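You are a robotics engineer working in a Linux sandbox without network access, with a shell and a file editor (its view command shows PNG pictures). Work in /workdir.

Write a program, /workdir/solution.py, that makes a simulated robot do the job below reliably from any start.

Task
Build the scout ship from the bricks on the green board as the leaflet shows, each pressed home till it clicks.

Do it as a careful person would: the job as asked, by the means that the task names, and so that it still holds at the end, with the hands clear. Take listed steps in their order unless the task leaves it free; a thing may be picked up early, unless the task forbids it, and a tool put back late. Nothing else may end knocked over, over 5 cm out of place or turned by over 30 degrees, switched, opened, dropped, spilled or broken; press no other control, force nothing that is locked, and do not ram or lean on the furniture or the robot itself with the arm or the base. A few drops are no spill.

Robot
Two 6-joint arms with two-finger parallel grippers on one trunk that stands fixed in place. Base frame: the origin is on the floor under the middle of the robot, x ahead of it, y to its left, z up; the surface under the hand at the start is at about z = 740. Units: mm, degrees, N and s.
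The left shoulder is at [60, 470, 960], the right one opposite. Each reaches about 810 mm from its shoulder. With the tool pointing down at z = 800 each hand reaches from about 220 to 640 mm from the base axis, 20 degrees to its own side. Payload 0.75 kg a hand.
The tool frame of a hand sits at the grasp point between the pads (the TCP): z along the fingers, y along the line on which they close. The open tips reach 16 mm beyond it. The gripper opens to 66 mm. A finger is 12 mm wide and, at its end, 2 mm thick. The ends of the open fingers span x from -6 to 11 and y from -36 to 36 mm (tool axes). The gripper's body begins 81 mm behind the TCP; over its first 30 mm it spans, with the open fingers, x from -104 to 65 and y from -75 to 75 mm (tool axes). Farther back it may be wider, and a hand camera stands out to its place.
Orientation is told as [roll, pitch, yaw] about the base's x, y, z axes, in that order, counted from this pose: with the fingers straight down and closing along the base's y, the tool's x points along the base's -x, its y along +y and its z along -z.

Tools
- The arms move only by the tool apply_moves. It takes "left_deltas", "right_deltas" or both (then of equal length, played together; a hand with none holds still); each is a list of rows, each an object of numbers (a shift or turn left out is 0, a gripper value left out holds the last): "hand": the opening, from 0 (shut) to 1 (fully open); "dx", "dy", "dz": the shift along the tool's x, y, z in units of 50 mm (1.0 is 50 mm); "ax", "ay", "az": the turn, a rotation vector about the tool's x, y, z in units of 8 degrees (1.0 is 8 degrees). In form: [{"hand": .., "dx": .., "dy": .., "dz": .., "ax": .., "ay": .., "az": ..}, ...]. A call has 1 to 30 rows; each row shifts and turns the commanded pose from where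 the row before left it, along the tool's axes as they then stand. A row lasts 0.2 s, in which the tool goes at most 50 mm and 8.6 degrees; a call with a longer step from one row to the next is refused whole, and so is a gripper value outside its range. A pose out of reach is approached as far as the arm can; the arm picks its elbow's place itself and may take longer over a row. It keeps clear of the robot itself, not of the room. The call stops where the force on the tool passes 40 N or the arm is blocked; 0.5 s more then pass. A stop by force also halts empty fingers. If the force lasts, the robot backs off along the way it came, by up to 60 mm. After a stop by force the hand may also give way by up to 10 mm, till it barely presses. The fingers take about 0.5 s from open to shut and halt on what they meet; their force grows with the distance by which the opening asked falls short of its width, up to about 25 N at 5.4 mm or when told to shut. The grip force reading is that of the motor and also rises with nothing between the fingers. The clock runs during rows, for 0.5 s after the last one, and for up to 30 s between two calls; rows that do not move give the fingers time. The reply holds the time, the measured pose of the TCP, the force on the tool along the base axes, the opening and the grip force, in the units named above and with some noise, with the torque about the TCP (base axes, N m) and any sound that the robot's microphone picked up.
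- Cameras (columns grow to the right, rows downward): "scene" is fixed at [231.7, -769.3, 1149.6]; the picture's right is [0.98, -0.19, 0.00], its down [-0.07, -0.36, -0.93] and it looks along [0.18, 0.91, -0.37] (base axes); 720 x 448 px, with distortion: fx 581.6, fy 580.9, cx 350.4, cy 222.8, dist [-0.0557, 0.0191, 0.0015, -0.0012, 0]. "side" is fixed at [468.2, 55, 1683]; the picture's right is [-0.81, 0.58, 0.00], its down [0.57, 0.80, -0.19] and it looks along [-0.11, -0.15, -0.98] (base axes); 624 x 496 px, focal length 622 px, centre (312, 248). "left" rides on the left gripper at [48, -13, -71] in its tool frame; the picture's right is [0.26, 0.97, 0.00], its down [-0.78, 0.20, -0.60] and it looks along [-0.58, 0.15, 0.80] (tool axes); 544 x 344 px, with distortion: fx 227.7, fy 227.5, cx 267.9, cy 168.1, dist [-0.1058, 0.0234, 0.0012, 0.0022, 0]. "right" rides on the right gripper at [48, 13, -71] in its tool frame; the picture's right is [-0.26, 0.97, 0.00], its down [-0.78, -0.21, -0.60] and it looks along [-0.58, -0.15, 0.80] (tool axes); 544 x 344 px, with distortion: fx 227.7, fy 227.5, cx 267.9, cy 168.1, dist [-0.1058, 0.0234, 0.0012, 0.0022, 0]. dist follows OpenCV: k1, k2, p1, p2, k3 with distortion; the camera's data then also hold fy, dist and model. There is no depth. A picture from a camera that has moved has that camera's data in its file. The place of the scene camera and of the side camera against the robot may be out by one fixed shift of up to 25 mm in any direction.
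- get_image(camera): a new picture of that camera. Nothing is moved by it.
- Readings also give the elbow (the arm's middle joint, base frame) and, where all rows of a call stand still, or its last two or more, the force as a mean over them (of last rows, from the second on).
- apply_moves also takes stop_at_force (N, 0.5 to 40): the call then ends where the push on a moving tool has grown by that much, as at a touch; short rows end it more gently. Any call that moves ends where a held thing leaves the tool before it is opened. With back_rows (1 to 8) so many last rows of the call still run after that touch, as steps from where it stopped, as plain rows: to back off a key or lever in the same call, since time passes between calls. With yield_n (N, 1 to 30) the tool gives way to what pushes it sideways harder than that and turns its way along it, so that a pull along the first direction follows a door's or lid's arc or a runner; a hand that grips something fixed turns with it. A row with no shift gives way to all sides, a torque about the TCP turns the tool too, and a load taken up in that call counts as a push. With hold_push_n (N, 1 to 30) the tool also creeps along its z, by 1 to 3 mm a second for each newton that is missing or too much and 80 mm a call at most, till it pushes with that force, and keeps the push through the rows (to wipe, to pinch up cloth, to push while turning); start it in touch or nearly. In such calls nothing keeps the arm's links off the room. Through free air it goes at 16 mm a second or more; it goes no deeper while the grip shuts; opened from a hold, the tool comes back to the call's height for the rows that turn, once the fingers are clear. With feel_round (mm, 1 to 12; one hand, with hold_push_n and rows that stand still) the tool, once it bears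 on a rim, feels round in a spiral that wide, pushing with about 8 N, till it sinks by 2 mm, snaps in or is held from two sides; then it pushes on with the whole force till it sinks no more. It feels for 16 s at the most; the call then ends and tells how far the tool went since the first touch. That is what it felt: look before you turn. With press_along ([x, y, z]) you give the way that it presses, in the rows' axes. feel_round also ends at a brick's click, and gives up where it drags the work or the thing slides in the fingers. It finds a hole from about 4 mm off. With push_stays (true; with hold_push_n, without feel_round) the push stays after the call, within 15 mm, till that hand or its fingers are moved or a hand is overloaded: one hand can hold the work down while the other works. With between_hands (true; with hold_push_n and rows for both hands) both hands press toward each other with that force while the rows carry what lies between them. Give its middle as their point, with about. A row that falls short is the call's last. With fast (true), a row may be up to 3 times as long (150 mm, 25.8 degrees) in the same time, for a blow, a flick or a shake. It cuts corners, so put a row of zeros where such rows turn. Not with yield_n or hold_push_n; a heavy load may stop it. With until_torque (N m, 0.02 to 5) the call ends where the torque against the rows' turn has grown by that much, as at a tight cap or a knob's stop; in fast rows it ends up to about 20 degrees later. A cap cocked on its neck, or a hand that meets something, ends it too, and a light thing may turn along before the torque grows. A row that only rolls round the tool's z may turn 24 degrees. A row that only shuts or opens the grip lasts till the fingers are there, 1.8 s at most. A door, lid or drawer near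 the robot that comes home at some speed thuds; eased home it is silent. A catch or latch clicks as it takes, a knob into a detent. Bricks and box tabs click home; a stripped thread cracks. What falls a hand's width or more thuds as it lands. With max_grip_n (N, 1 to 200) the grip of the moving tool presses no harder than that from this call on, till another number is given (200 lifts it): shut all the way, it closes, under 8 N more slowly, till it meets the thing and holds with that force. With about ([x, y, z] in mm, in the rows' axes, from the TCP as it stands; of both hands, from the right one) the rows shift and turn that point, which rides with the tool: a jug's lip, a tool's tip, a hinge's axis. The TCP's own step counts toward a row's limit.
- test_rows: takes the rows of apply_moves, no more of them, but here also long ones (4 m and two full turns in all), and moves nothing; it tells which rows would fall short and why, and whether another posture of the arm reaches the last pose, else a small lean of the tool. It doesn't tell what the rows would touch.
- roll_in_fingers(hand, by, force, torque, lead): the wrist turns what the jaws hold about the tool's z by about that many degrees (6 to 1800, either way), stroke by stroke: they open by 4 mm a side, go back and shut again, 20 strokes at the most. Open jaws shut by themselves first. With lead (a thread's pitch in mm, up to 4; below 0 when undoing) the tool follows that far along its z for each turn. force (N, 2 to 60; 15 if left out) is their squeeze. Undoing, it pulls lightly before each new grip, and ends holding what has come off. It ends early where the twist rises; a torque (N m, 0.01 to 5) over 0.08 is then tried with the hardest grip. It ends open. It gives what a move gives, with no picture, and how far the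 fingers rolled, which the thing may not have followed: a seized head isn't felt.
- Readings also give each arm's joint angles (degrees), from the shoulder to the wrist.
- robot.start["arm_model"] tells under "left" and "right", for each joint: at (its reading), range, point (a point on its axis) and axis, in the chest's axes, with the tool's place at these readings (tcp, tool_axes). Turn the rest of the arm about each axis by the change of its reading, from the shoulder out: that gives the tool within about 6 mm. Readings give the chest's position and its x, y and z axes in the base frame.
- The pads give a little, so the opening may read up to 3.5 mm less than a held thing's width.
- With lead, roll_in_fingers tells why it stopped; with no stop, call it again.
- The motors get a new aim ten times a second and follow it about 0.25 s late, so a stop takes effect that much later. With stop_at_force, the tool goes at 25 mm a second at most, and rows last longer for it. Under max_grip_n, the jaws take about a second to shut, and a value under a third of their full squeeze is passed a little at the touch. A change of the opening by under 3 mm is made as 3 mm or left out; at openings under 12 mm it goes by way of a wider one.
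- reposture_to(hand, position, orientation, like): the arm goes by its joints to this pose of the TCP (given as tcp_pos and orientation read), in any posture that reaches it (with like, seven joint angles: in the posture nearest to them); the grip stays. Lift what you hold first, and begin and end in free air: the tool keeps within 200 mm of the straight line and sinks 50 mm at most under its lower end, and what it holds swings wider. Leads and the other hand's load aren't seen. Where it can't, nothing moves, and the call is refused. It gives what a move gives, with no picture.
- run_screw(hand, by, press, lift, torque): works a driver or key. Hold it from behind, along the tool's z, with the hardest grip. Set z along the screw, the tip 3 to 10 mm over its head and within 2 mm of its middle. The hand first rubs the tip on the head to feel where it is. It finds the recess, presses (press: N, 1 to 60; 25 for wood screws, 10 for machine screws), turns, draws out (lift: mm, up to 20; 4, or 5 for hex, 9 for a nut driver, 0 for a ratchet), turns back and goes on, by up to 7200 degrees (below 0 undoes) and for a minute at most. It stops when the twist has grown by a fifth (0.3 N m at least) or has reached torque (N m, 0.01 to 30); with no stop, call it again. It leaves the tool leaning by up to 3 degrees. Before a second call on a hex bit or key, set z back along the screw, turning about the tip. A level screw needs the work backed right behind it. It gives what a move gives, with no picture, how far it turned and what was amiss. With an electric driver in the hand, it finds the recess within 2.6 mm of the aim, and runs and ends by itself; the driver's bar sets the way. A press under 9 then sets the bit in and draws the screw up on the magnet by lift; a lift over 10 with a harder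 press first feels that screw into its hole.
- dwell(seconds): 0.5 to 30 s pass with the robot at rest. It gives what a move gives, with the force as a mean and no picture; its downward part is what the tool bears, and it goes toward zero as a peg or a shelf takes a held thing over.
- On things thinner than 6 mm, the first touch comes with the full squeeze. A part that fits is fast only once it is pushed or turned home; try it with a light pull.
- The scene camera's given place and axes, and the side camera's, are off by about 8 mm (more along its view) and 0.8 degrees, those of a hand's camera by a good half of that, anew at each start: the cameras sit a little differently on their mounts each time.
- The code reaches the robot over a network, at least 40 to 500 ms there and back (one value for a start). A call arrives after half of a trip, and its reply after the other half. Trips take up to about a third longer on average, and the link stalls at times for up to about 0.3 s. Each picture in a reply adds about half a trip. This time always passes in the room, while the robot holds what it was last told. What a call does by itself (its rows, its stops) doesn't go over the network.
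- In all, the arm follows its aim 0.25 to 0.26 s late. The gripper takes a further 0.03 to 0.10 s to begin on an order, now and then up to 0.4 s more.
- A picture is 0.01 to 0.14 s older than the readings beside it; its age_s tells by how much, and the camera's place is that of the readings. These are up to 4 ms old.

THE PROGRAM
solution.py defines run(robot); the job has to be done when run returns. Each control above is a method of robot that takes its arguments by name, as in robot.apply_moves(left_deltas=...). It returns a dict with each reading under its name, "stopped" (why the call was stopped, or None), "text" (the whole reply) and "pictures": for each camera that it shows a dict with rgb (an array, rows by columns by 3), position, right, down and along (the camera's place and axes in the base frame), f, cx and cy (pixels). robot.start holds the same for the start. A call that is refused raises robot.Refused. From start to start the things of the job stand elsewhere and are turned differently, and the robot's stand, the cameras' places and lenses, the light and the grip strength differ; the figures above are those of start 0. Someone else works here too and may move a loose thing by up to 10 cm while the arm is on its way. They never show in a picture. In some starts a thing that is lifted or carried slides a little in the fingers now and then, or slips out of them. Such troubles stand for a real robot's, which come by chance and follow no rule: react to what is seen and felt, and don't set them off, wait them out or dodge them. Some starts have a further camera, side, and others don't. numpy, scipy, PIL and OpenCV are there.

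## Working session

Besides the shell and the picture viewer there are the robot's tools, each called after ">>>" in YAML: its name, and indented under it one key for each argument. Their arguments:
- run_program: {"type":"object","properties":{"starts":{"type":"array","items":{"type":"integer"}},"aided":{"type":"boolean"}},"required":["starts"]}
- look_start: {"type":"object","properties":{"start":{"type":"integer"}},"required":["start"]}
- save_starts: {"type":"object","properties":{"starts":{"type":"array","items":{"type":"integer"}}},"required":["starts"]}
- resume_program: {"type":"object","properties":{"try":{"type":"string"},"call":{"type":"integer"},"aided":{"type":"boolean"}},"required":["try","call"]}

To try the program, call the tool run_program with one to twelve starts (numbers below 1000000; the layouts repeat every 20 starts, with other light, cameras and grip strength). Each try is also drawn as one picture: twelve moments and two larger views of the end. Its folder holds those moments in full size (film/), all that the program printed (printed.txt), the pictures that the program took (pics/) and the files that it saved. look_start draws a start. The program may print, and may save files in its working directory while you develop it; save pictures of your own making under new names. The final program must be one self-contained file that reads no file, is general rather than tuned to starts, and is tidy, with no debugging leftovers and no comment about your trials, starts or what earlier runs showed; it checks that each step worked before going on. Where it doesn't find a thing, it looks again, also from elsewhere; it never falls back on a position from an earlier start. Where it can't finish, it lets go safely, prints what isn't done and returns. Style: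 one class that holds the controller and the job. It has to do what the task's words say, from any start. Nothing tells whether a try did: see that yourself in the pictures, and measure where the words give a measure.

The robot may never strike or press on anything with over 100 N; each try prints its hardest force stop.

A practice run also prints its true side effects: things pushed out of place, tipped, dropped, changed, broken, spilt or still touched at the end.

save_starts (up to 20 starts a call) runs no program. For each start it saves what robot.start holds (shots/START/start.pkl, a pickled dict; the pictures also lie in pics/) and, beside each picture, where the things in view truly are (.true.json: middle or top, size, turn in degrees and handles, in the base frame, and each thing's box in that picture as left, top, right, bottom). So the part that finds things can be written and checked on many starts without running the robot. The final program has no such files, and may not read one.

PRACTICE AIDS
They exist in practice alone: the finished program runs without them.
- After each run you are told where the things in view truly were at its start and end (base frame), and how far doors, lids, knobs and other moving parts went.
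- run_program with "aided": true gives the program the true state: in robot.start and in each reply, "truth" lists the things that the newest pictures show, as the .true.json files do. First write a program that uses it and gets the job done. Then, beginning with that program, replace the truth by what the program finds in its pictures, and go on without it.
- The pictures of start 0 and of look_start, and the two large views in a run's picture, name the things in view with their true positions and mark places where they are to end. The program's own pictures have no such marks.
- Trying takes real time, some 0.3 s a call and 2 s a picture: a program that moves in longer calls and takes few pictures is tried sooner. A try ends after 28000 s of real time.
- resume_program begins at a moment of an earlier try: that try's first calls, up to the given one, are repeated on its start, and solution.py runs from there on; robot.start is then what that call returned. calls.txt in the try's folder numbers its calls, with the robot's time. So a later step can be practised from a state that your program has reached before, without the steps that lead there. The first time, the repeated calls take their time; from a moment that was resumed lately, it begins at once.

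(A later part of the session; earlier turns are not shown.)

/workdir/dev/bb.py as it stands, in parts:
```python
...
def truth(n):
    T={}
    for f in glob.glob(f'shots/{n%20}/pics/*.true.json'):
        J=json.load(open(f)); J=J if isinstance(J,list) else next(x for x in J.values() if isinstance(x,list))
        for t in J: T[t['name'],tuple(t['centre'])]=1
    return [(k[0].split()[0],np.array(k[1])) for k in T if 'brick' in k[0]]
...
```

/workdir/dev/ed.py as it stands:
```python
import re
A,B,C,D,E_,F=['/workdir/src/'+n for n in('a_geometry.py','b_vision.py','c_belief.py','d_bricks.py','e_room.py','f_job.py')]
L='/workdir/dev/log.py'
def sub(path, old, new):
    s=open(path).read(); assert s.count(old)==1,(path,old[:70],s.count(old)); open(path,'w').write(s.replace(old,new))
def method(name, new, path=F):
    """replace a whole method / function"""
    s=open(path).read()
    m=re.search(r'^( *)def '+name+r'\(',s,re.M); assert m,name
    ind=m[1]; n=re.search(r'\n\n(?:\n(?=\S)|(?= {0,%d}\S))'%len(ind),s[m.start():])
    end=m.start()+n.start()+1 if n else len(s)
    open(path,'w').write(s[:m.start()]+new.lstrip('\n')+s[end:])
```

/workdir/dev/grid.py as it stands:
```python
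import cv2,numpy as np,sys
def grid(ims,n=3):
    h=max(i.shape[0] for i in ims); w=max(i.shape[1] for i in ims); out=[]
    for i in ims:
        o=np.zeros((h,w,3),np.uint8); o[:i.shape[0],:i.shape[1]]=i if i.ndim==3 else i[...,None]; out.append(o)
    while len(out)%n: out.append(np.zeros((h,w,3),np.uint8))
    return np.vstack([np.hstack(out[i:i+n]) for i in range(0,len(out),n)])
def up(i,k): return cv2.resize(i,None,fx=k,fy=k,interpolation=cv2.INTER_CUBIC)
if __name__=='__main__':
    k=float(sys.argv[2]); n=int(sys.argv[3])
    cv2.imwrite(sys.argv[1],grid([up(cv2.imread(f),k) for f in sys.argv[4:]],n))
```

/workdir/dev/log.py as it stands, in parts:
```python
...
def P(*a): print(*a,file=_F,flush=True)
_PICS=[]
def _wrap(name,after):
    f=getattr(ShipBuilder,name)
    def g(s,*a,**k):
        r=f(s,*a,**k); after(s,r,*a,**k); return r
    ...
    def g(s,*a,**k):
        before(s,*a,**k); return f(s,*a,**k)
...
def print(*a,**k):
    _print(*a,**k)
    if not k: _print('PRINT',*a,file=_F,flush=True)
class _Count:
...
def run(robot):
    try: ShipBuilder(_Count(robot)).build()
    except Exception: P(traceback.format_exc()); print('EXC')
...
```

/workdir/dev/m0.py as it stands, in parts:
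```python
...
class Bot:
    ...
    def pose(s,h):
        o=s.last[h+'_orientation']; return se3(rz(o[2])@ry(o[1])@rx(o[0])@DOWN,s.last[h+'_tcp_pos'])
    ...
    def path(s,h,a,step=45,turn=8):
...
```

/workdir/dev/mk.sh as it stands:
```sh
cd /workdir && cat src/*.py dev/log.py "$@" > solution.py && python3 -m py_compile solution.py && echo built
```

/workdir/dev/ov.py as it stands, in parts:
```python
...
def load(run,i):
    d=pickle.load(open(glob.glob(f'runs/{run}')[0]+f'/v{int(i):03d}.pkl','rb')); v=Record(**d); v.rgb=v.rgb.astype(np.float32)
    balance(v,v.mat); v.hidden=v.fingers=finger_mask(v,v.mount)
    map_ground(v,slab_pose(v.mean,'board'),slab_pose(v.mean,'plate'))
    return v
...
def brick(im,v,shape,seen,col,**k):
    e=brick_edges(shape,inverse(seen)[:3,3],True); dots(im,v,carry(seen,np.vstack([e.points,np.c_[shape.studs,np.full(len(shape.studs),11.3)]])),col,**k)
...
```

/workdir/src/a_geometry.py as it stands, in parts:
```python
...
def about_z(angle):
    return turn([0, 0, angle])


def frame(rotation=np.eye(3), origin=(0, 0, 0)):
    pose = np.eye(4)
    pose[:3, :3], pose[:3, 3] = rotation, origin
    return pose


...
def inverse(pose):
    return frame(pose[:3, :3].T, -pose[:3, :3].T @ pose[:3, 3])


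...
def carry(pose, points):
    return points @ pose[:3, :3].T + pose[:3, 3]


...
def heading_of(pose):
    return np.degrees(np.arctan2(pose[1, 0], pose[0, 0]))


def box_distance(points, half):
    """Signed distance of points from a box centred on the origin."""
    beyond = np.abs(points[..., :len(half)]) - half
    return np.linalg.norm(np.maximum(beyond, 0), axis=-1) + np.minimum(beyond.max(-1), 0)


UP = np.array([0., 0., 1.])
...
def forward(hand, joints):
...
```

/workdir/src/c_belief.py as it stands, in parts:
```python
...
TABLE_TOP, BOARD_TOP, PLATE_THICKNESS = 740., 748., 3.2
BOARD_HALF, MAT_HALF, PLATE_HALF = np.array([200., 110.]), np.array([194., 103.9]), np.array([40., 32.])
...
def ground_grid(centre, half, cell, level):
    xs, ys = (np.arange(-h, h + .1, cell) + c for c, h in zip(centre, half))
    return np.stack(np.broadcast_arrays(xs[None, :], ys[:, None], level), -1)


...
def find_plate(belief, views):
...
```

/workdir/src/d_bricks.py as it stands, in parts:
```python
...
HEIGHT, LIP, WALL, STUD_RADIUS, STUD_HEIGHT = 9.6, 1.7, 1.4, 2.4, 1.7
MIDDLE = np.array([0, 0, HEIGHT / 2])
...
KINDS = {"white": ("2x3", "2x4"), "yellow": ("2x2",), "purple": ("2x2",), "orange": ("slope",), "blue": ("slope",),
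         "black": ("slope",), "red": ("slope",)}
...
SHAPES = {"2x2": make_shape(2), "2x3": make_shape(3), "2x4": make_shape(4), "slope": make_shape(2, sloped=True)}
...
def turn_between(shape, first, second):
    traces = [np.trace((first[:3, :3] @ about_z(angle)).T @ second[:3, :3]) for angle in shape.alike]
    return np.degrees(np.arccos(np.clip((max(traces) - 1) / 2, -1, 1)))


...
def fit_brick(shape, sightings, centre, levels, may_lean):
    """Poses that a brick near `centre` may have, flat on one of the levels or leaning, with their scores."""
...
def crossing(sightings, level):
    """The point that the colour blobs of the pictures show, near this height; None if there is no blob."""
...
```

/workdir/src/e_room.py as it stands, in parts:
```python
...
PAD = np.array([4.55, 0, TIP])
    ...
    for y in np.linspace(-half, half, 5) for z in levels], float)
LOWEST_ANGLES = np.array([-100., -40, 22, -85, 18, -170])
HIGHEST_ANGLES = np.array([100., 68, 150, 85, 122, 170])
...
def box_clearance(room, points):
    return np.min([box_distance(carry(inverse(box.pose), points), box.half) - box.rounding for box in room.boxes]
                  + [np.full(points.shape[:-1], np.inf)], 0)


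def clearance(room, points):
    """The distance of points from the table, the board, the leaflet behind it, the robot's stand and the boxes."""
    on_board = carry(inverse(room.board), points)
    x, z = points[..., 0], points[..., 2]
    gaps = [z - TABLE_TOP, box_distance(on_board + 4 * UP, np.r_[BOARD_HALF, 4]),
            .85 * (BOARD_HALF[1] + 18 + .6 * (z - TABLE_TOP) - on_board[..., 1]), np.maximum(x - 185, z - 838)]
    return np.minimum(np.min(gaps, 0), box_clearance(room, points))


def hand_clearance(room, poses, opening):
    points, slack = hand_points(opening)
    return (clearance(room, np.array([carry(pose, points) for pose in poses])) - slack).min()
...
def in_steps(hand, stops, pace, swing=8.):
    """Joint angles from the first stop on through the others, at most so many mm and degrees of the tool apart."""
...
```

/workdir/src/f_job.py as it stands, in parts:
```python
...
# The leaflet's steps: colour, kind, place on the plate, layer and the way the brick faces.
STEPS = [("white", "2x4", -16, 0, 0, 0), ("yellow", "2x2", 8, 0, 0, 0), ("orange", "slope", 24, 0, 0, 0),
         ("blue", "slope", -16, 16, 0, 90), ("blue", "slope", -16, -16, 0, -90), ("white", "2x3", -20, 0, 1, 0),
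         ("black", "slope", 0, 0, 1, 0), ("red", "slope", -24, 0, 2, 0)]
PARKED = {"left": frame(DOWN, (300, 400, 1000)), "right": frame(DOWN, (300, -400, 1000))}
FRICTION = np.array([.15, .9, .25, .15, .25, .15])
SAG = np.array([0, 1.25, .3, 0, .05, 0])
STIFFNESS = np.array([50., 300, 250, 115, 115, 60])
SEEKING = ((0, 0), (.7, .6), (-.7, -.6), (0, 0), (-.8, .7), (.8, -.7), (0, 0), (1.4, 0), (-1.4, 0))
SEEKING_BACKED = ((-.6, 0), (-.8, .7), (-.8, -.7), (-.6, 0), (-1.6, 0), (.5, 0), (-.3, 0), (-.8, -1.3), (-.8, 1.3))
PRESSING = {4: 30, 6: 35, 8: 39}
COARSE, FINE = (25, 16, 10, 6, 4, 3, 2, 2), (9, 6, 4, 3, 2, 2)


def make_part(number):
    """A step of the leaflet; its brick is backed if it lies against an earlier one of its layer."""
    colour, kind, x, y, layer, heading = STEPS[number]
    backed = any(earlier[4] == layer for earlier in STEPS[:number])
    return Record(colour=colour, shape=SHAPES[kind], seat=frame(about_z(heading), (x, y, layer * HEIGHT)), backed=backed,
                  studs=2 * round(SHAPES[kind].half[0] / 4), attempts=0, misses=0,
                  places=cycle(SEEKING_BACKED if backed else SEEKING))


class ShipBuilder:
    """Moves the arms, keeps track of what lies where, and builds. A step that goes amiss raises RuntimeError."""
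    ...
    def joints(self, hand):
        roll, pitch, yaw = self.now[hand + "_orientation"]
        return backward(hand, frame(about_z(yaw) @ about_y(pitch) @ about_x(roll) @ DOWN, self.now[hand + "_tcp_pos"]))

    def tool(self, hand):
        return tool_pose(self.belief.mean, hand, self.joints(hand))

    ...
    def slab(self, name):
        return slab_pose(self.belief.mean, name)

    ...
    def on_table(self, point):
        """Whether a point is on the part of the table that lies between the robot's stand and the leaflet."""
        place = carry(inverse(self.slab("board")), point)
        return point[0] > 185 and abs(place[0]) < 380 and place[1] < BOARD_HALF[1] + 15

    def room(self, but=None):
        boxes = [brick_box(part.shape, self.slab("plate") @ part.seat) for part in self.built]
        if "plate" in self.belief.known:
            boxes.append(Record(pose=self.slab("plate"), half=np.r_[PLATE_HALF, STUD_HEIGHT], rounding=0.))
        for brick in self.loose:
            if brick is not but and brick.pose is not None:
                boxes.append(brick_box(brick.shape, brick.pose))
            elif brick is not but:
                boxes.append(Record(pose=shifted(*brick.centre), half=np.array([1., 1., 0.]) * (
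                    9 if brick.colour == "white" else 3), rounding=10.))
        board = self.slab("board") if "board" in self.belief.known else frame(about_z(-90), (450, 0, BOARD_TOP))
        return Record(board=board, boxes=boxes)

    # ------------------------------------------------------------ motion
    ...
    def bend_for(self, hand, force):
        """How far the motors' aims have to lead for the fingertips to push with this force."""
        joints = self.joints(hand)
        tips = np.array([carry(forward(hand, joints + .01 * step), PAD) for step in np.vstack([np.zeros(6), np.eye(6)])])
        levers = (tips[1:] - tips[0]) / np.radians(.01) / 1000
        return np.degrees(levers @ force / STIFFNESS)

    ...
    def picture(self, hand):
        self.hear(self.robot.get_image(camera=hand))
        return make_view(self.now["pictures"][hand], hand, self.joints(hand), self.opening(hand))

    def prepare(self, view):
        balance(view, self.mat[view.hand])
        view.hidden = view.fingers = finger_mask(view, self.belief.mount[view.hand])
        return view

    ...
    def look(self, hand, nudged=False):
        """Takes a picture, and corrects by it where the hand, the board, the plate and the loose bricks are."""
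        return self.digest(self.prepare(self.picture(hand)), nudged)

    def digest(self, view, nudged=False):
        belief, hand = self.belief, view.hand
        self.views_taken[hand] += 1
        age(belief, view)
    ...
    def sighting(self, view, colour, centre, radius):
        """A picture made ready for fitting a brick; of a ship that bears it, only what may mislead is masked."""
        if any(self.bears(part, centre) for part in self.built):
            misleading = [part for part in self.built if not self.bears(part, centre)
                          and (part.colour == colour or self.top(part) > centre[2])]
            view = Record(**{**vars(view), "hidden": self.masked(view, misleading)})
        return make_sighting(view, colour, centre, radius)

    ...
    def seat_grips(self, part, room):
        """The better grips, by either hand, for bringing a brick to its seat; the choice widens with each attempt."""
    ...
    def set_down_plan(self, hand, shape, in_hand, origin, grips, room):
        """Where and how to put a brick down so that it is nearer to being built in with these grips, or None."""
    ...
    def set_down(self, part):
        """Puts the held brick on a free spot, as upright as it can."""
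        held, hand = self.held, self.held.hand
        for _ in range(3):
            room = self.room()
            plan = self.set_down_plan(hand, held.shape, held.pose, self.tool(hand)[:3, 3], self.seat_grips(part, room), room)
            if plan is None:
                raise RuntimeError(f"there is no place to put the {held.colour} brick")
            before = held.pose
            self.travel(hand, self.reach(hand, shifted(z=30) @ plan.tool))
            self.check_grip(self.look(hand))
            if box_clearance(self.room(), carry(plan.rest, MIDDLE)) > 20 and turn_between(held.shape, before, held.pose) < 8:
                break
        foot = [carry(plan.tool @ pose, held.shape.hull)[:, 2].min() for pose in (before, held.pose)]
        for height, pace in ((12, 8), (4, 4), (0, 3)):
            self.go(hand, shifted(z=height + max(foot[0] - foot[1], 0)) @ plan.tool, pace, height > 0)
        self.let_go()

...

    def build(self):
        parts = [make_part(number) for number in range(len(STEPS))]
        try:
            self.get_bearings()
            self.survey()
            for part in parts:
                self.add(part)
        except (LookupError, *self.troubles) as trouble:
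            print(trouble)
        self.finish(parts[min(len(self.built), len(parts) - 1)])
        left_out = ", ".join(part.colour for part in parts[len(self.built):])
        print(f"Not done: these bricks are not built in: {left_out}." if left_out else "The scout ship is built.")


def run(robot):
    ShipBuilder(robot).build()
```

View /workdir/view/a.png

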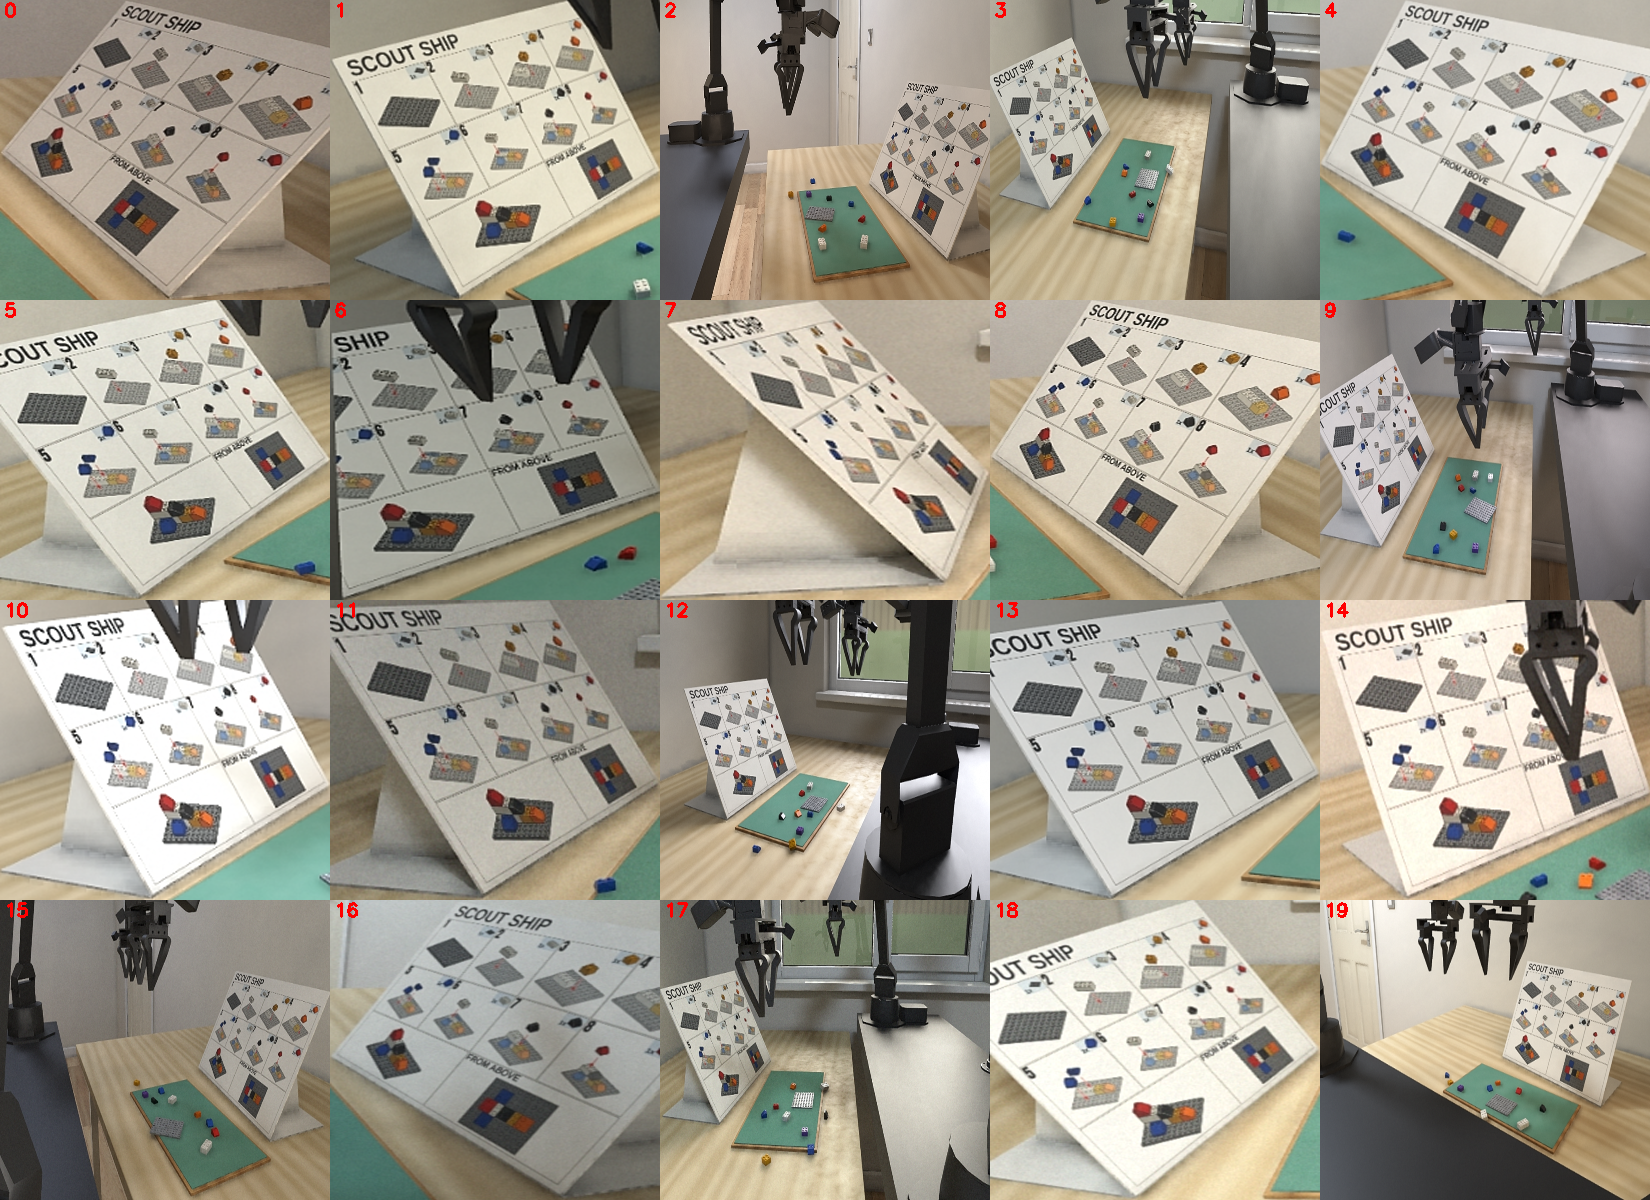

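```bash
cd /workdir && ls view | head -30; ls runs/046_start73/film | head -20; n=$(grep "view" runs/046_start73/o.txt | tail -1 | awk '{print $2}'); python3 - <<E
import cv2,pickle,sys,glob,numpy as np
sys.path.insert(0,'dev')
from grid import *
d=pickle.load(open('runs/046_start73/v%03d.pkl'%$n,'rb')); a=d['rgb'][:,:,::-1][10:190,170:400]
ims=[cv2.resize(a,(690,540),interpolation=cv2.INTER_CUBIC)]
import json
for s in (18,4):
    f=f'shots/{s}/pics/000_scene.true.json'; dd=json.load(open(f)); dd=dd if isinstance(dd,list) else dd.get('things',dd)
    t=[t for t in dd if 'leaflet' in t['name']][0]; l,tp,r,bt=[int(v) for v in (t.get('box') or t.get('box_px'))]
    im=cv2.imread(f.replace('.true.json','.png'))[max(tp,0):bt,max(l,0):r]; h=im.shape[0]
    ims.append(cv2.resize(im[int(.3*h):int(.9*h)],(900,540),interpolation=cv2.INTER_CUBIC))
f=sorted(glob.glob('runs/046_start73/film/*'))
e=cv2.imread([x for x in f if 'end' in x or '11' in x][0]); print(e.shape)
top=np.hstack(ims[:2]); bot=np.hstack([cv2.resize(e,(690,540)),ims[2]])
cv2.imwrite('view/a.png',np.vstack([top,bot]))
E
```

```text
a.png
b.png
c.png
c4.png
c6.png
c9.png
w.png
00_0s.png
01_25s.png
02_68s.png
03_99s.png
04_139s.png
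05_174s.png
06_239s.png
07_299s.png
08_414s.png
09_513s.png
10_673s.png
11_735s.png
(400, 640, 3)
```

View /workdir/view/a.png

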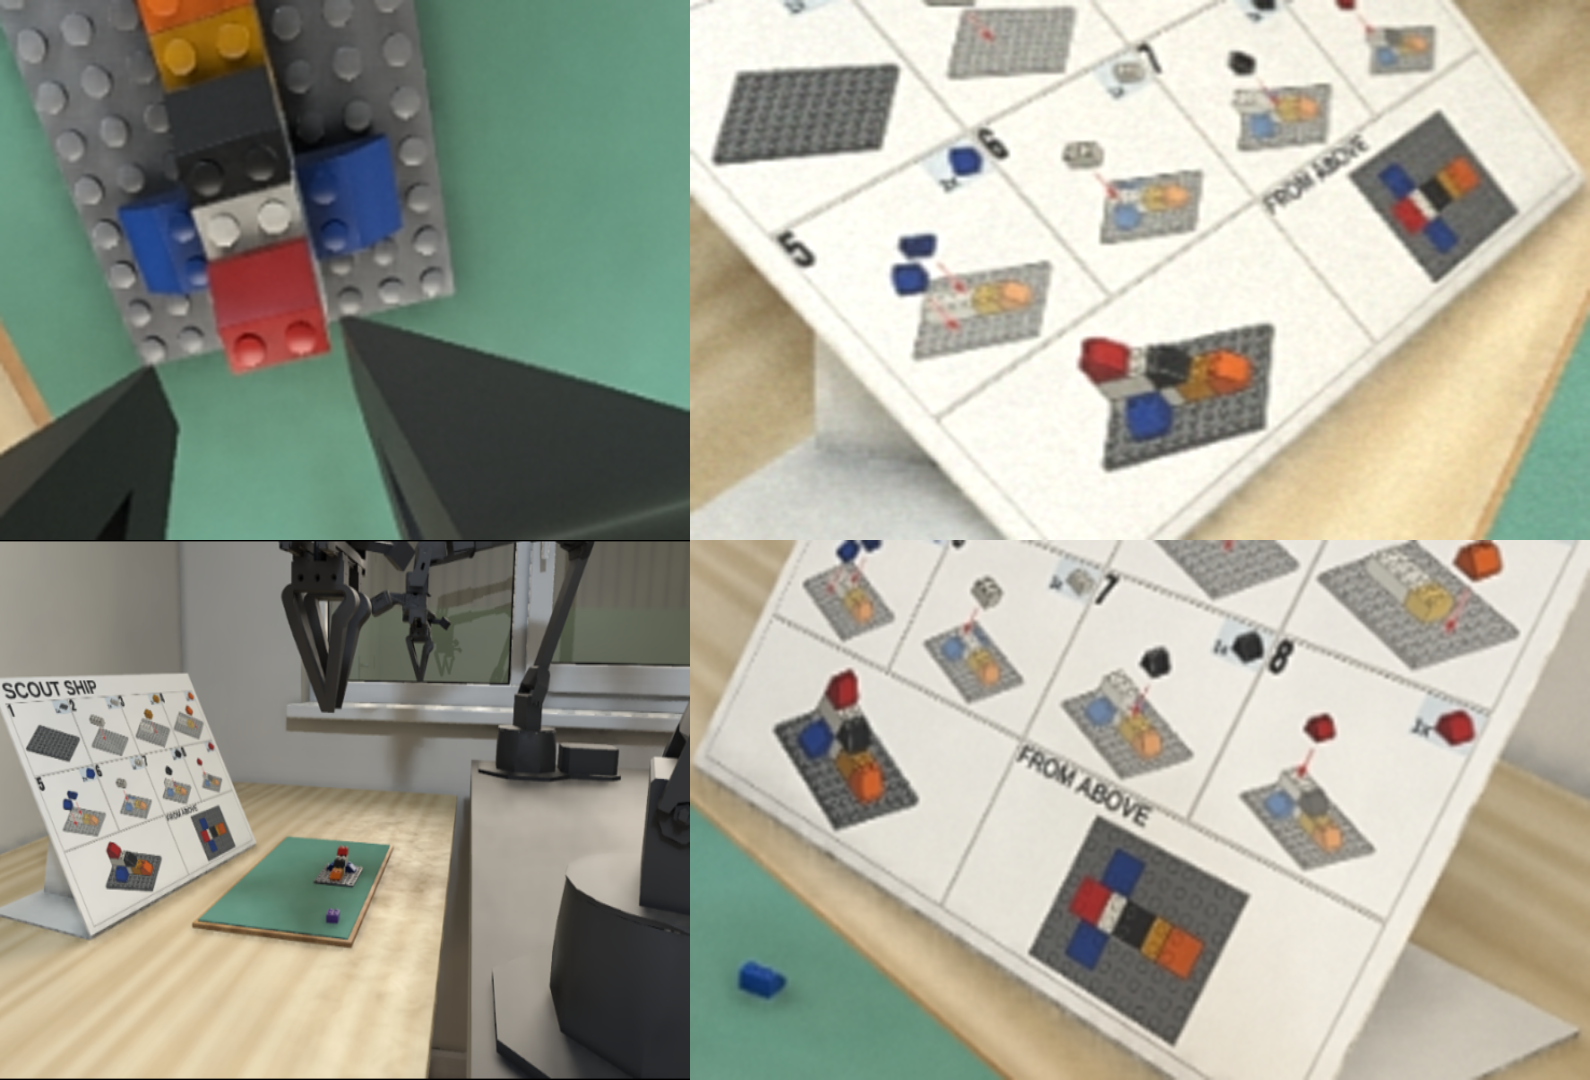

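```bash
cd /workdir && cat src/*.py > /tmp/s.py && python3 - <<'E'
import ast,re
s=open('/tmp/s.py').read(); t=ast.parse(s)
names=[n.name for n in ast.walk(t) if isinstance(n,(ast.FunctionDef,))]+[x.id for n in t.body if isinstance(n,ast.Assign) for tg in n.targets for x in ast.walk(tg) if isinstance(x,ast.Name)]+[a.asname or a.name for n in t.body if isinstance(n,(ast.Import,ast.ImportFrom)) for a in n.names]
print('unused',[n for n in names if len(re.findall(r'\b'+n+r'\b',s))<2])
for f in ast.walk(t):
    if isinstance(f,ast.FunctionDef):
        st={x.id for x in ast.walk(f) if isinstance(x,ast.Name) and isinstance(x.ctx,ast.Store)}|{a.arg for a in f.args.args}
        ld={x.id for x in ast.walk(f) if isinstance(x,ast.Name) and isinstance(x.ctx,ast.Load)}
        if st-ld-{'_','self'}: print(f.name,st-ld-{'_'})
L=s.split('\n'); print(len(L),'long:',[(i+1,len(l)) for i,l in enumerate(L) if len(l)>120])
print([l for l in L if '#' in l and '------' not in l])
print('nodoc',[f.name for f in ast.walk(t) if isinstance(f,ast.FunctionDef) and not ast.get_docstring(f) and f.end_lineno-f.lineno>7])
E
sed -n 1,60p src/a_geometry.py
```

```text
unused ['heading_of', 'run', '__init__']
2067 long: [(395, 121), (1085, 121), (1151, 121), (1253, 121), (1473, 123), (1483, 124), (1508, 122), (1737, 125), (1743, 125), (1803, 121)]
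['# One Kalman filter holds, for each hand, its joint offsets, a fixed shift, the error of its camera', '# mount and a drift that is forgotten as the arm moves; and x, y and heading of the board and the plate.', "# The leaflet's steps: colour, kind, place on the plate, layer and the way the brick faces."]
nodoc ['find_plate', '__init__', 'room', 'digest', 'build']
"""Builds the scout ship from the loose bricks, guided by the two hand cameras.

Units are mm, degrees and N. A pose is a 4 x 4 matrix. A brick's frame lies in the
middle of its underside, with x along its length or the way its slope faces.
"""
from itertools import cycle, islice, product
from types import SimpleNamespace as Record

import cv2
import numpy as np
from scipy.spatial.transform import Rotation

# ---------------------------------------------------------------- frames


def turn(vector):
    return cv2.Rodrigues(np.radians(np.array(vector, float)))[0]


def about_x(angle):
    return turn([angle, 0, 0])


def about_y(angle):
    return turn([0, angle, 0])


def about_z(angle):
    return turn([0, 0, angle])


def frame(rotation=np.eye(3), origin=(0, 0, 0)):
    pose = np.eye(4)
    pose[:3, :3], pose[:3, 3] = rotation, origin
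    return pose


def shifted(x=0, y=0, z=0):
    return frame(origin=(x, y, z))


def inverse(pose):
    return frame(pose[:3, :3].T, -pose[:3, :3].T @ pose[:3, 3])


def moved(step):
    """The pose made by a shift and a rotation vector."""
    return frame(turn(step[3:]), step[:3])


def step_between(first, second):
    """The shift and rotation vector that lead from one pose to another, in the first's axes."""
    change = inverse(first) @ second
    return np.r_[change[:3, 3], Rotation.from_matrix(change[:3, :3]).as_rotvec(degrees=True)]


def carry(pose, points):
    return points @ pose[:3, :3].T + pose[:3, 3]
```

```bash
cd /workdir && awk 'length>120 {print FILENAME": "FNR": "$0}' src/*.py; grep -n "def heading_of" -A4 src/*.py; grep -n "def find_plate" -A22 src/*.py | cut -d- -f3- | head -26; sed -n 60,126p src/a_geometry.py
```

```text
src/c_belief.py: 74:     shifts = np.vstack([ground_grid((0, 0), (half, half), cell, 0.).reshape(-1, 3) for half, cell in ((4, .5), (15, 1))])
src/f_job.py: 21:     return Record(colour=colour, shape=SHAPES[kind], seat=frame(about_z(heading), (x, y, layer * HEIGHT)), backed=backed,
src/f_job.py: 87:         poses = [forward(hand, joints) for joints in [self.aim[hand]] + in_steps(hand, [self.aim[hand]] + aims, 49, 8.5)]
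src/f_job.py: 189:         tips = np.array([carry(forward(hand, joints + .01 * step), PAD) for step in np.vstack([np.zeros(6), np.eye(6)])])
src/f_job.py: 409:         centre = crossing([self.sighting(view, brick.colour, brick.centre, radius + 8) for view in views], brick.centre[2])
src/f_job.py: 419:         fits = [fit for kind in KINDS[brick.colour] for fit in fit_brick(SHAPES[kind], sightings, centre, levels, may_lean)]
src/f_job.py: 444:         self.loose = [other for other in self.loose if other is brick or np.linalg.norm(other.centre - brick.centre) > 10]
src/f_job.py: 673:             plan = self.set_down_plan(hand, held.shape, held.pose, self.tool(hand)[:3, 3], self.seat_grips(part, room), room)
src/f_job.py: 679:             if box_clearance(self.room(), carry(plan.rest, MIDDLE)) > 20 and turn_between(held.shape, before, held.pose) < 8:
src/f_job.py: 739:         """Slides the held brick over the studs to a place near its seat, by a sideways push that grows till it moves."""
src/a_geometry.py:73:def heading_of(pose):
src/a_geometry.py-74-    return np.degrees(np.arctan2(pose[1, 0], pose[0, 0]))
src/a_geometry.py-75-
src/a_geometry.py-76-
src/a_geometry.py-77-def box_distance(points, half):
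src/c_belief.py:170:def find_plate(belief, views):
    board = slab_pose(belief.mean, "board")
    grid = ground_grid(board[:2, 3], (250, 250), 2.5, LEVEL["plate"])
    maps = []
    for view in views:
        grey = (np.hypot(view.red, view.blue - .02) < .15) & (view.bright > -.8)
        vivid = np.hypot(view.red, view.blue) > .65
        maps.append(on_ground(belief, view, np.select([grey, vivid], [1, 0], -1).astype(np.float32), grid))
    votes = sum(m for m, _ in maps) / np.maximum(sum(shown for _, shown in maps), 1)
    votes[carry(inverse(board), grid)[..., 1] > BOARD_HALF[1]] = 0
    score, *place = best_rectangle(votes, grid, PLATE_HALF, 8)
    return score, place


def unit(vectors):
    return vectors / np.maximum(np.linalg.norm(vectors, axis=-1, keepdims=True), 1e-9)


def angle_between(first, second):
    return np.degrees(np.arccos(np.clip(unit(first) @ unit(second), -1, 1)))


def tilt_of(pose):
    return angle_between(pose[:3, 2], UP)


def heading_of(pose):
    return np.degrees(np.arctan2(pose[1, 0], pose[0, 0]))


def box_distance(points, half):
    """Signed distance of points from a box centred on the origin."""
    beyond = np.abs(points[..., :len(half)]) - half
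    return np.linalg.norm(np.maximum(beyond, 0), axis=-1) + np.minimum(beyond.max(-1), 0)


UP = np.array([0., 0., 1.])
DOWN = np.diag([-1., 1., -1.])

# ---------------------------------------------------------------- the arms

HANDS = ("left", "right")
SHOULDER = {"left": np.array([60., 470., 960.]), "right": np.array([60., -470., 960.])}
UPPER_ARM, UPPER_ARM_BEND, FOREARM, WRIST_TO_TCP = 305.82, 11.2, 300., 199.8
MOUNT = {"left": moved([48.05, -12.7, -71.8, -31.15, -23.97, 72.43]),
         "right": moved([48.15, 12.9, -71.1, -25.68, -33.38, 100.8])}
FULL_OPENING, TIP = 66., 16.


def forward(hand, joints):
    base, shoulder, elbow, twist, pitch, roll = joints
    swing = about_z(base)
    forearm = swing @ about_y(shoulder + elbow)
    wrist = UPPER_ARM * swing @ about_y(shoulder + UPPER_ARM_BEND)[:, 2] + FOREARM * forearm[:, 2]
    tool = forearm @ about_z(twist) @ about_y(pitch) @ about_z(roll)
    return frame(tool, SHOULDER[hand] + wrist + WRIST_TO_TCP * tool[:, 2])


def backward(hand, pose):
    """The elbow-up joint angles that reach a pose, or None."""
    wrist = pose[:3, 3] - WRIST_TO_TCP * pose[:3, 2] - SHOULDER[hand]
    span = np.linalg.norm(wrist)
    if not 100 < span < UPPER_ARM + FOREARM:
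        return None
    base = np.degrees(np.arctan2(wrist[1], wrist[0]))
    slant = angle_between(wrist, UP)
    squares = UPPER_ARM ** 2 - FOREARM ** 2
    upper = slant - np.degrees(np.arccos((span ** 2 + squares) / (2 * UPPER_ARM * span)))
    fore = slant + np.degrees(np.arccos((span ** 2 - squares) / (2 * FOREARM * span)))
    rest = (about_z(base) @ about_y(fore)).T @ pose[:3, :3]
    wrist_angles = np.degrees([np.arctan2(rest[1, 2], rest[0, 2]), np.arccos(np.clip(rest[2, 2], -1, 1)),
                               np.arctan2(rest[2, 1], -rest[2, 0])])
    return np.r_[base, upper - UPPER_ARM_BEND, fore - upper + UPPER_ARM_BEND, wrist_angles]


def finger_points(opening, side, heights):
    """Corners of one finger's cross-sections at these distances behind its tip (tool axes)."""
    return np.array([[x, side * (opening / 2 + y), TIP - h] for h in heights
                     for x in (9.43 + .204 * h, -.31 - .36 * h) for y in (.1 * h, 2.2 + .422 * h)])
```

```bash
cd /workdir && python3 - <<'E'
import sys; sys.path.insert(0,'dev')
from ed import *
sub(A,'''def heading_of(pose):
    return np.degrees(np.arctan2(pose[1, 0], pose[0, 0]))


''','')
sub(L,"_PICS=[]\n","_PICS=[]\ndef heading_of(pose): return np.degrees(np.arctan2(pose[1, 0], pose[0, 0]))\n")
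sub(C,'''    shifts = np.vstack([ground_grid((0, 0), (half, half), cell, 0.).reshape(-1, 3) for half, cell in ((4, .5), (15, 1))])
''','''    shifts = np.vstack([ground_grid((0, 0), (half, half), cell, 0.).reshape(-1, 3)
                        for half, cell in ((4, .5), (15, 1))])
''')
sub(C,'''def find_plate(belief, views):
''','''def find_plate(belief, views):
    """The score and the place of the plate-sized patch on the board that is most nearly all grey."""
''')
sub(E_,'''    on_board = carry(inverse(room.board), points)
    x, z = points[..., 0], points[..., 2]
    gaps = [z - TABLE_TOP, box_distance(on_board + 4 * UP, np.r_[BOARD_HALF, 4]),
            .85 * (BOARD_HALF[1] + 18 + .6 * (z - TABLE_TOP) - on_board[..., 1]), np.maximum(x - 185, z - 838)]
    return np.minimum(np.min(gaps, 0), box_clearance(room, points))
''','''    x, z = points[..., 0], points[..., 2]
    gaps = [z - TABLE_TOP, np.maximum(x - STAND_FRONT, z - STAND_TOP), box_clearance(room, points)]
    if room.board is not None:
        on_board = carry(inverse(room.board), points)
        gaps.append(box_distance(on_board + 4 * UP, np.r_[BOARD_HALF, 4]))
        gaps.append(.85 * (BOARD_HALF[1] + 18 + .6 * (z - TABLE_TOP) - on_board[..., 1]))
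    return np.min(gaps, 0)
''')
sub(E_,'''LOWEST_ANGLES =''','''STAND_FRONT, STAND_TOP = 185., 838.
LOWEST_ANGLES =''')
sub(F,"return point[0] > 185 and","return point[0] > STAND_FRONT and")
sub(F,'''        board = self.slab("board") if "board" in self.belief.known else frame(about_z(-90), (450, 0, BOARD_TOP))
        return Record(board=board, boxes=boxes)
''','''        return Record(board=self.slab("board") if "board" in self.belief.known else None, boxes=boxes)
''')
sub(F,'''    def room(self, but=None):
''','''    def room(self, but=None):
        """What the hands have to keep clear of: the board, and boxes round the plate and all bricks but one."""
''')
method('make_part','''
def make_part(number):
    """A step of the leaflet; its brick is backed if it lies against an earlier one of its layer."""
    colour, kind, x, y, layer, heading = STEPS[number]
    shape, backed = SHAPES[kind], any(earlier[4] == layer for earlier in STEPS[:number])
    return Record(colour=colour, shape=shape, seat=frame(about_z(heading), (x, y, layer * HEIGHT)), backed=backed,
                  studs=2 * round(shape.half[0] / 4), places=cycle(SEEKING_BACKED if backed else SEEKING),
                  attempts=0, misses=0)
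''')
sub(F,'''        poses = [forward(hand, joints) for joints in [self.aim[hand]] + in_steps(hand, [self.aim[hand]] + aims, 49, 8.5)]
''','''        first_aim = [self.aim[hand]]
        poses = [forward(hand, joints) for joints in first_aim + in_steps(hand, first_aim + aims, 49, 8.5)]
''')
sub(F,'''        joints = self.joints(hand)
        tips = np.array([carry(forward(hand, joints + .01 * step), PAD) for step in np.vstack([np.zeros(6), np.eye(6)])])
''','''        postures = self.joints(hand) + .01 * np.vstack([np.zeros(6), np.eye(6)])
        tips = np.array([carry(forward(hand, joints), PAD) for joints in postures])
''')
sub(F,'''        centre = crossing([self.sighting(view, brick.colour, brick.centre, radius + 8) for view in views], brick.centre[2])
''','''        sightings = [self.sighting(view, brick.colour, brick.centre, radius + 8) for view in views]
        centre = crossing(sightings, brick.centre[2])
''')
sub(F,'''        fits = [fit for kind in KINDS[brick.colour] for fit in fit_brick(SHAPES[kind], sightings, centre, levels, may_lean)]
''','''        fits = [fit for kind in KINDS[brick.colour]
                for fit in fit_brick(SHAPES[kind], sightings, centre, levels, may_lean)]
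''')
sub(F,'''        self.loose = [other for other in self.loose if other is brick or np.linalg.norm(other.centre - brick.centre) > 10]
''','''        self.loose = [other for other in self.loose
                      if other is brick or np.linalg.norm(other.centre - brick.centre) > 10]
''')
sub(F,'''            room = self.room()
            plan = self.set_down_plan(hand, held.shape, held.pose, self.tool(hand)[:3, 3], self.seat_grips(part, room), room)
''','''            room, origin = self.room(), self.tool(hand)[:3, 3]
            plan = self.set_down_plan(hand, held.shape, held.pose, origin, self.seat_grips(part, room), room)
''')
sub(F,'''            if box_clearance(self.room(), carry(plan.rest, MIDDLE)) > 20 and turn_between(held.shape, before, held.pose) < 8:
''','''            still_free = box_clearance(self.room(), carry(plan.rest, MIDDLE)) > 20
            if still_free and turn_between(held.shape, before, held.pose) < 8:
''')
sub(F,'''"""Slides the held brick over the studs to a place near its seat, by a sideways push that grows till it moves."""''','''"""Slides the held brick over the studs to a place near its seat, by a push that grows till it moves."""''')
sub(F,'''        """Takes a picture, and corrects by it where the hand, the board, the plate and the loose bricks are."""
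        return self.digest(self.prepare(self.picture(hand)), nudged)

    def digest(self, view, nudged=False):
''','''        return self.digest(self.prepare(self.picture(hand)), nudged)

    def digest(self, view, nudged=False):
        """Corrects by a picture where the hand, the board, the loose bricks and the plate, maybe nudged, are."""
''')
sub(F,'''        except (LookupError, *self.troubles) as trouble:
''','''        except Exception as trouble:
''')
sub(F,'''    def build(self):
''','''    def build(self):
        """Does the job, or as much of it as can be done, and tells how far it got."""
''')
sub(F,'''STEPS = [''','''STEPS = [''')
sub(F,'''FRICTION = np.array''','''# For each joint: how far it trails its aim by friction and by weight (degrees), and its stiffness (N m a radian).
FRICTION = np.array''')
sub(F,'''SEEKING = (''','''# Places round a seat at which to feel for the studs, and the push for a brick that covers so many studs.
SEEKING = (''')
sub(F,'''COARSE, FINE =''','''# How far off to look for an edge (pixels), in each round of fitting a picture.
COARSE, FINE =''')
sub(L,'''    try: ShipBuilder(_Count(robot)).build()''','''    try: ShipBuilder(_Count(robot)).build()''')
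sub(L,"def run(robot):","def _guard(name):\n    f=getattr(ShipBuilder,name)\n    def g(s,*a):\n        try: return f(s,*a)\n        except Exception: P(traceback.format_exc()); raise\n    setattr(ShipBuilder,name,g)\nfor _n in('add','get_bearings','survey'): _guard(_n)\ndef run(robot):")
E
grep -n "def absorb" -A16 src/c_belief.py | cut -c1-130; awk 'length>120' src/*.py; sh dev/mk.sh
```

```text
85:def absorb(belief, view, names, reaches, ship):
86-    """Corrects the belief by the edges of the named slabs and the ship; returns how well each slab fits."""
87-    def seen(mean, name):
88-        return inverse(camera_pose(belief, view, mean)) @ slab_pose(mean, name)
89-
90-    mean, sureness = belief.mean.copy(), np.linalg.inv(belief.spread)
91-    lever, fits = {}, {}
92-    for name in names:
93-        lever[name] = np.zeros((6, 48))
94-        for i in np.r_[PART[view.hand], PART[name]]:
95-            lever[name][:, i] = step_between(seen(mean, name), seen(mean + .01 * np.eye(48)[i], name)) / .01
96-    for reach in reaches:
97-        matrix, vector = sureness.copy(), sureness @ (belief.mean - mean)
98-        for name in names:
99-            pose = seen(mean, name)
100-            eye = inverse(pose)[:3, 3]
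101-            if name == "board":
built
```

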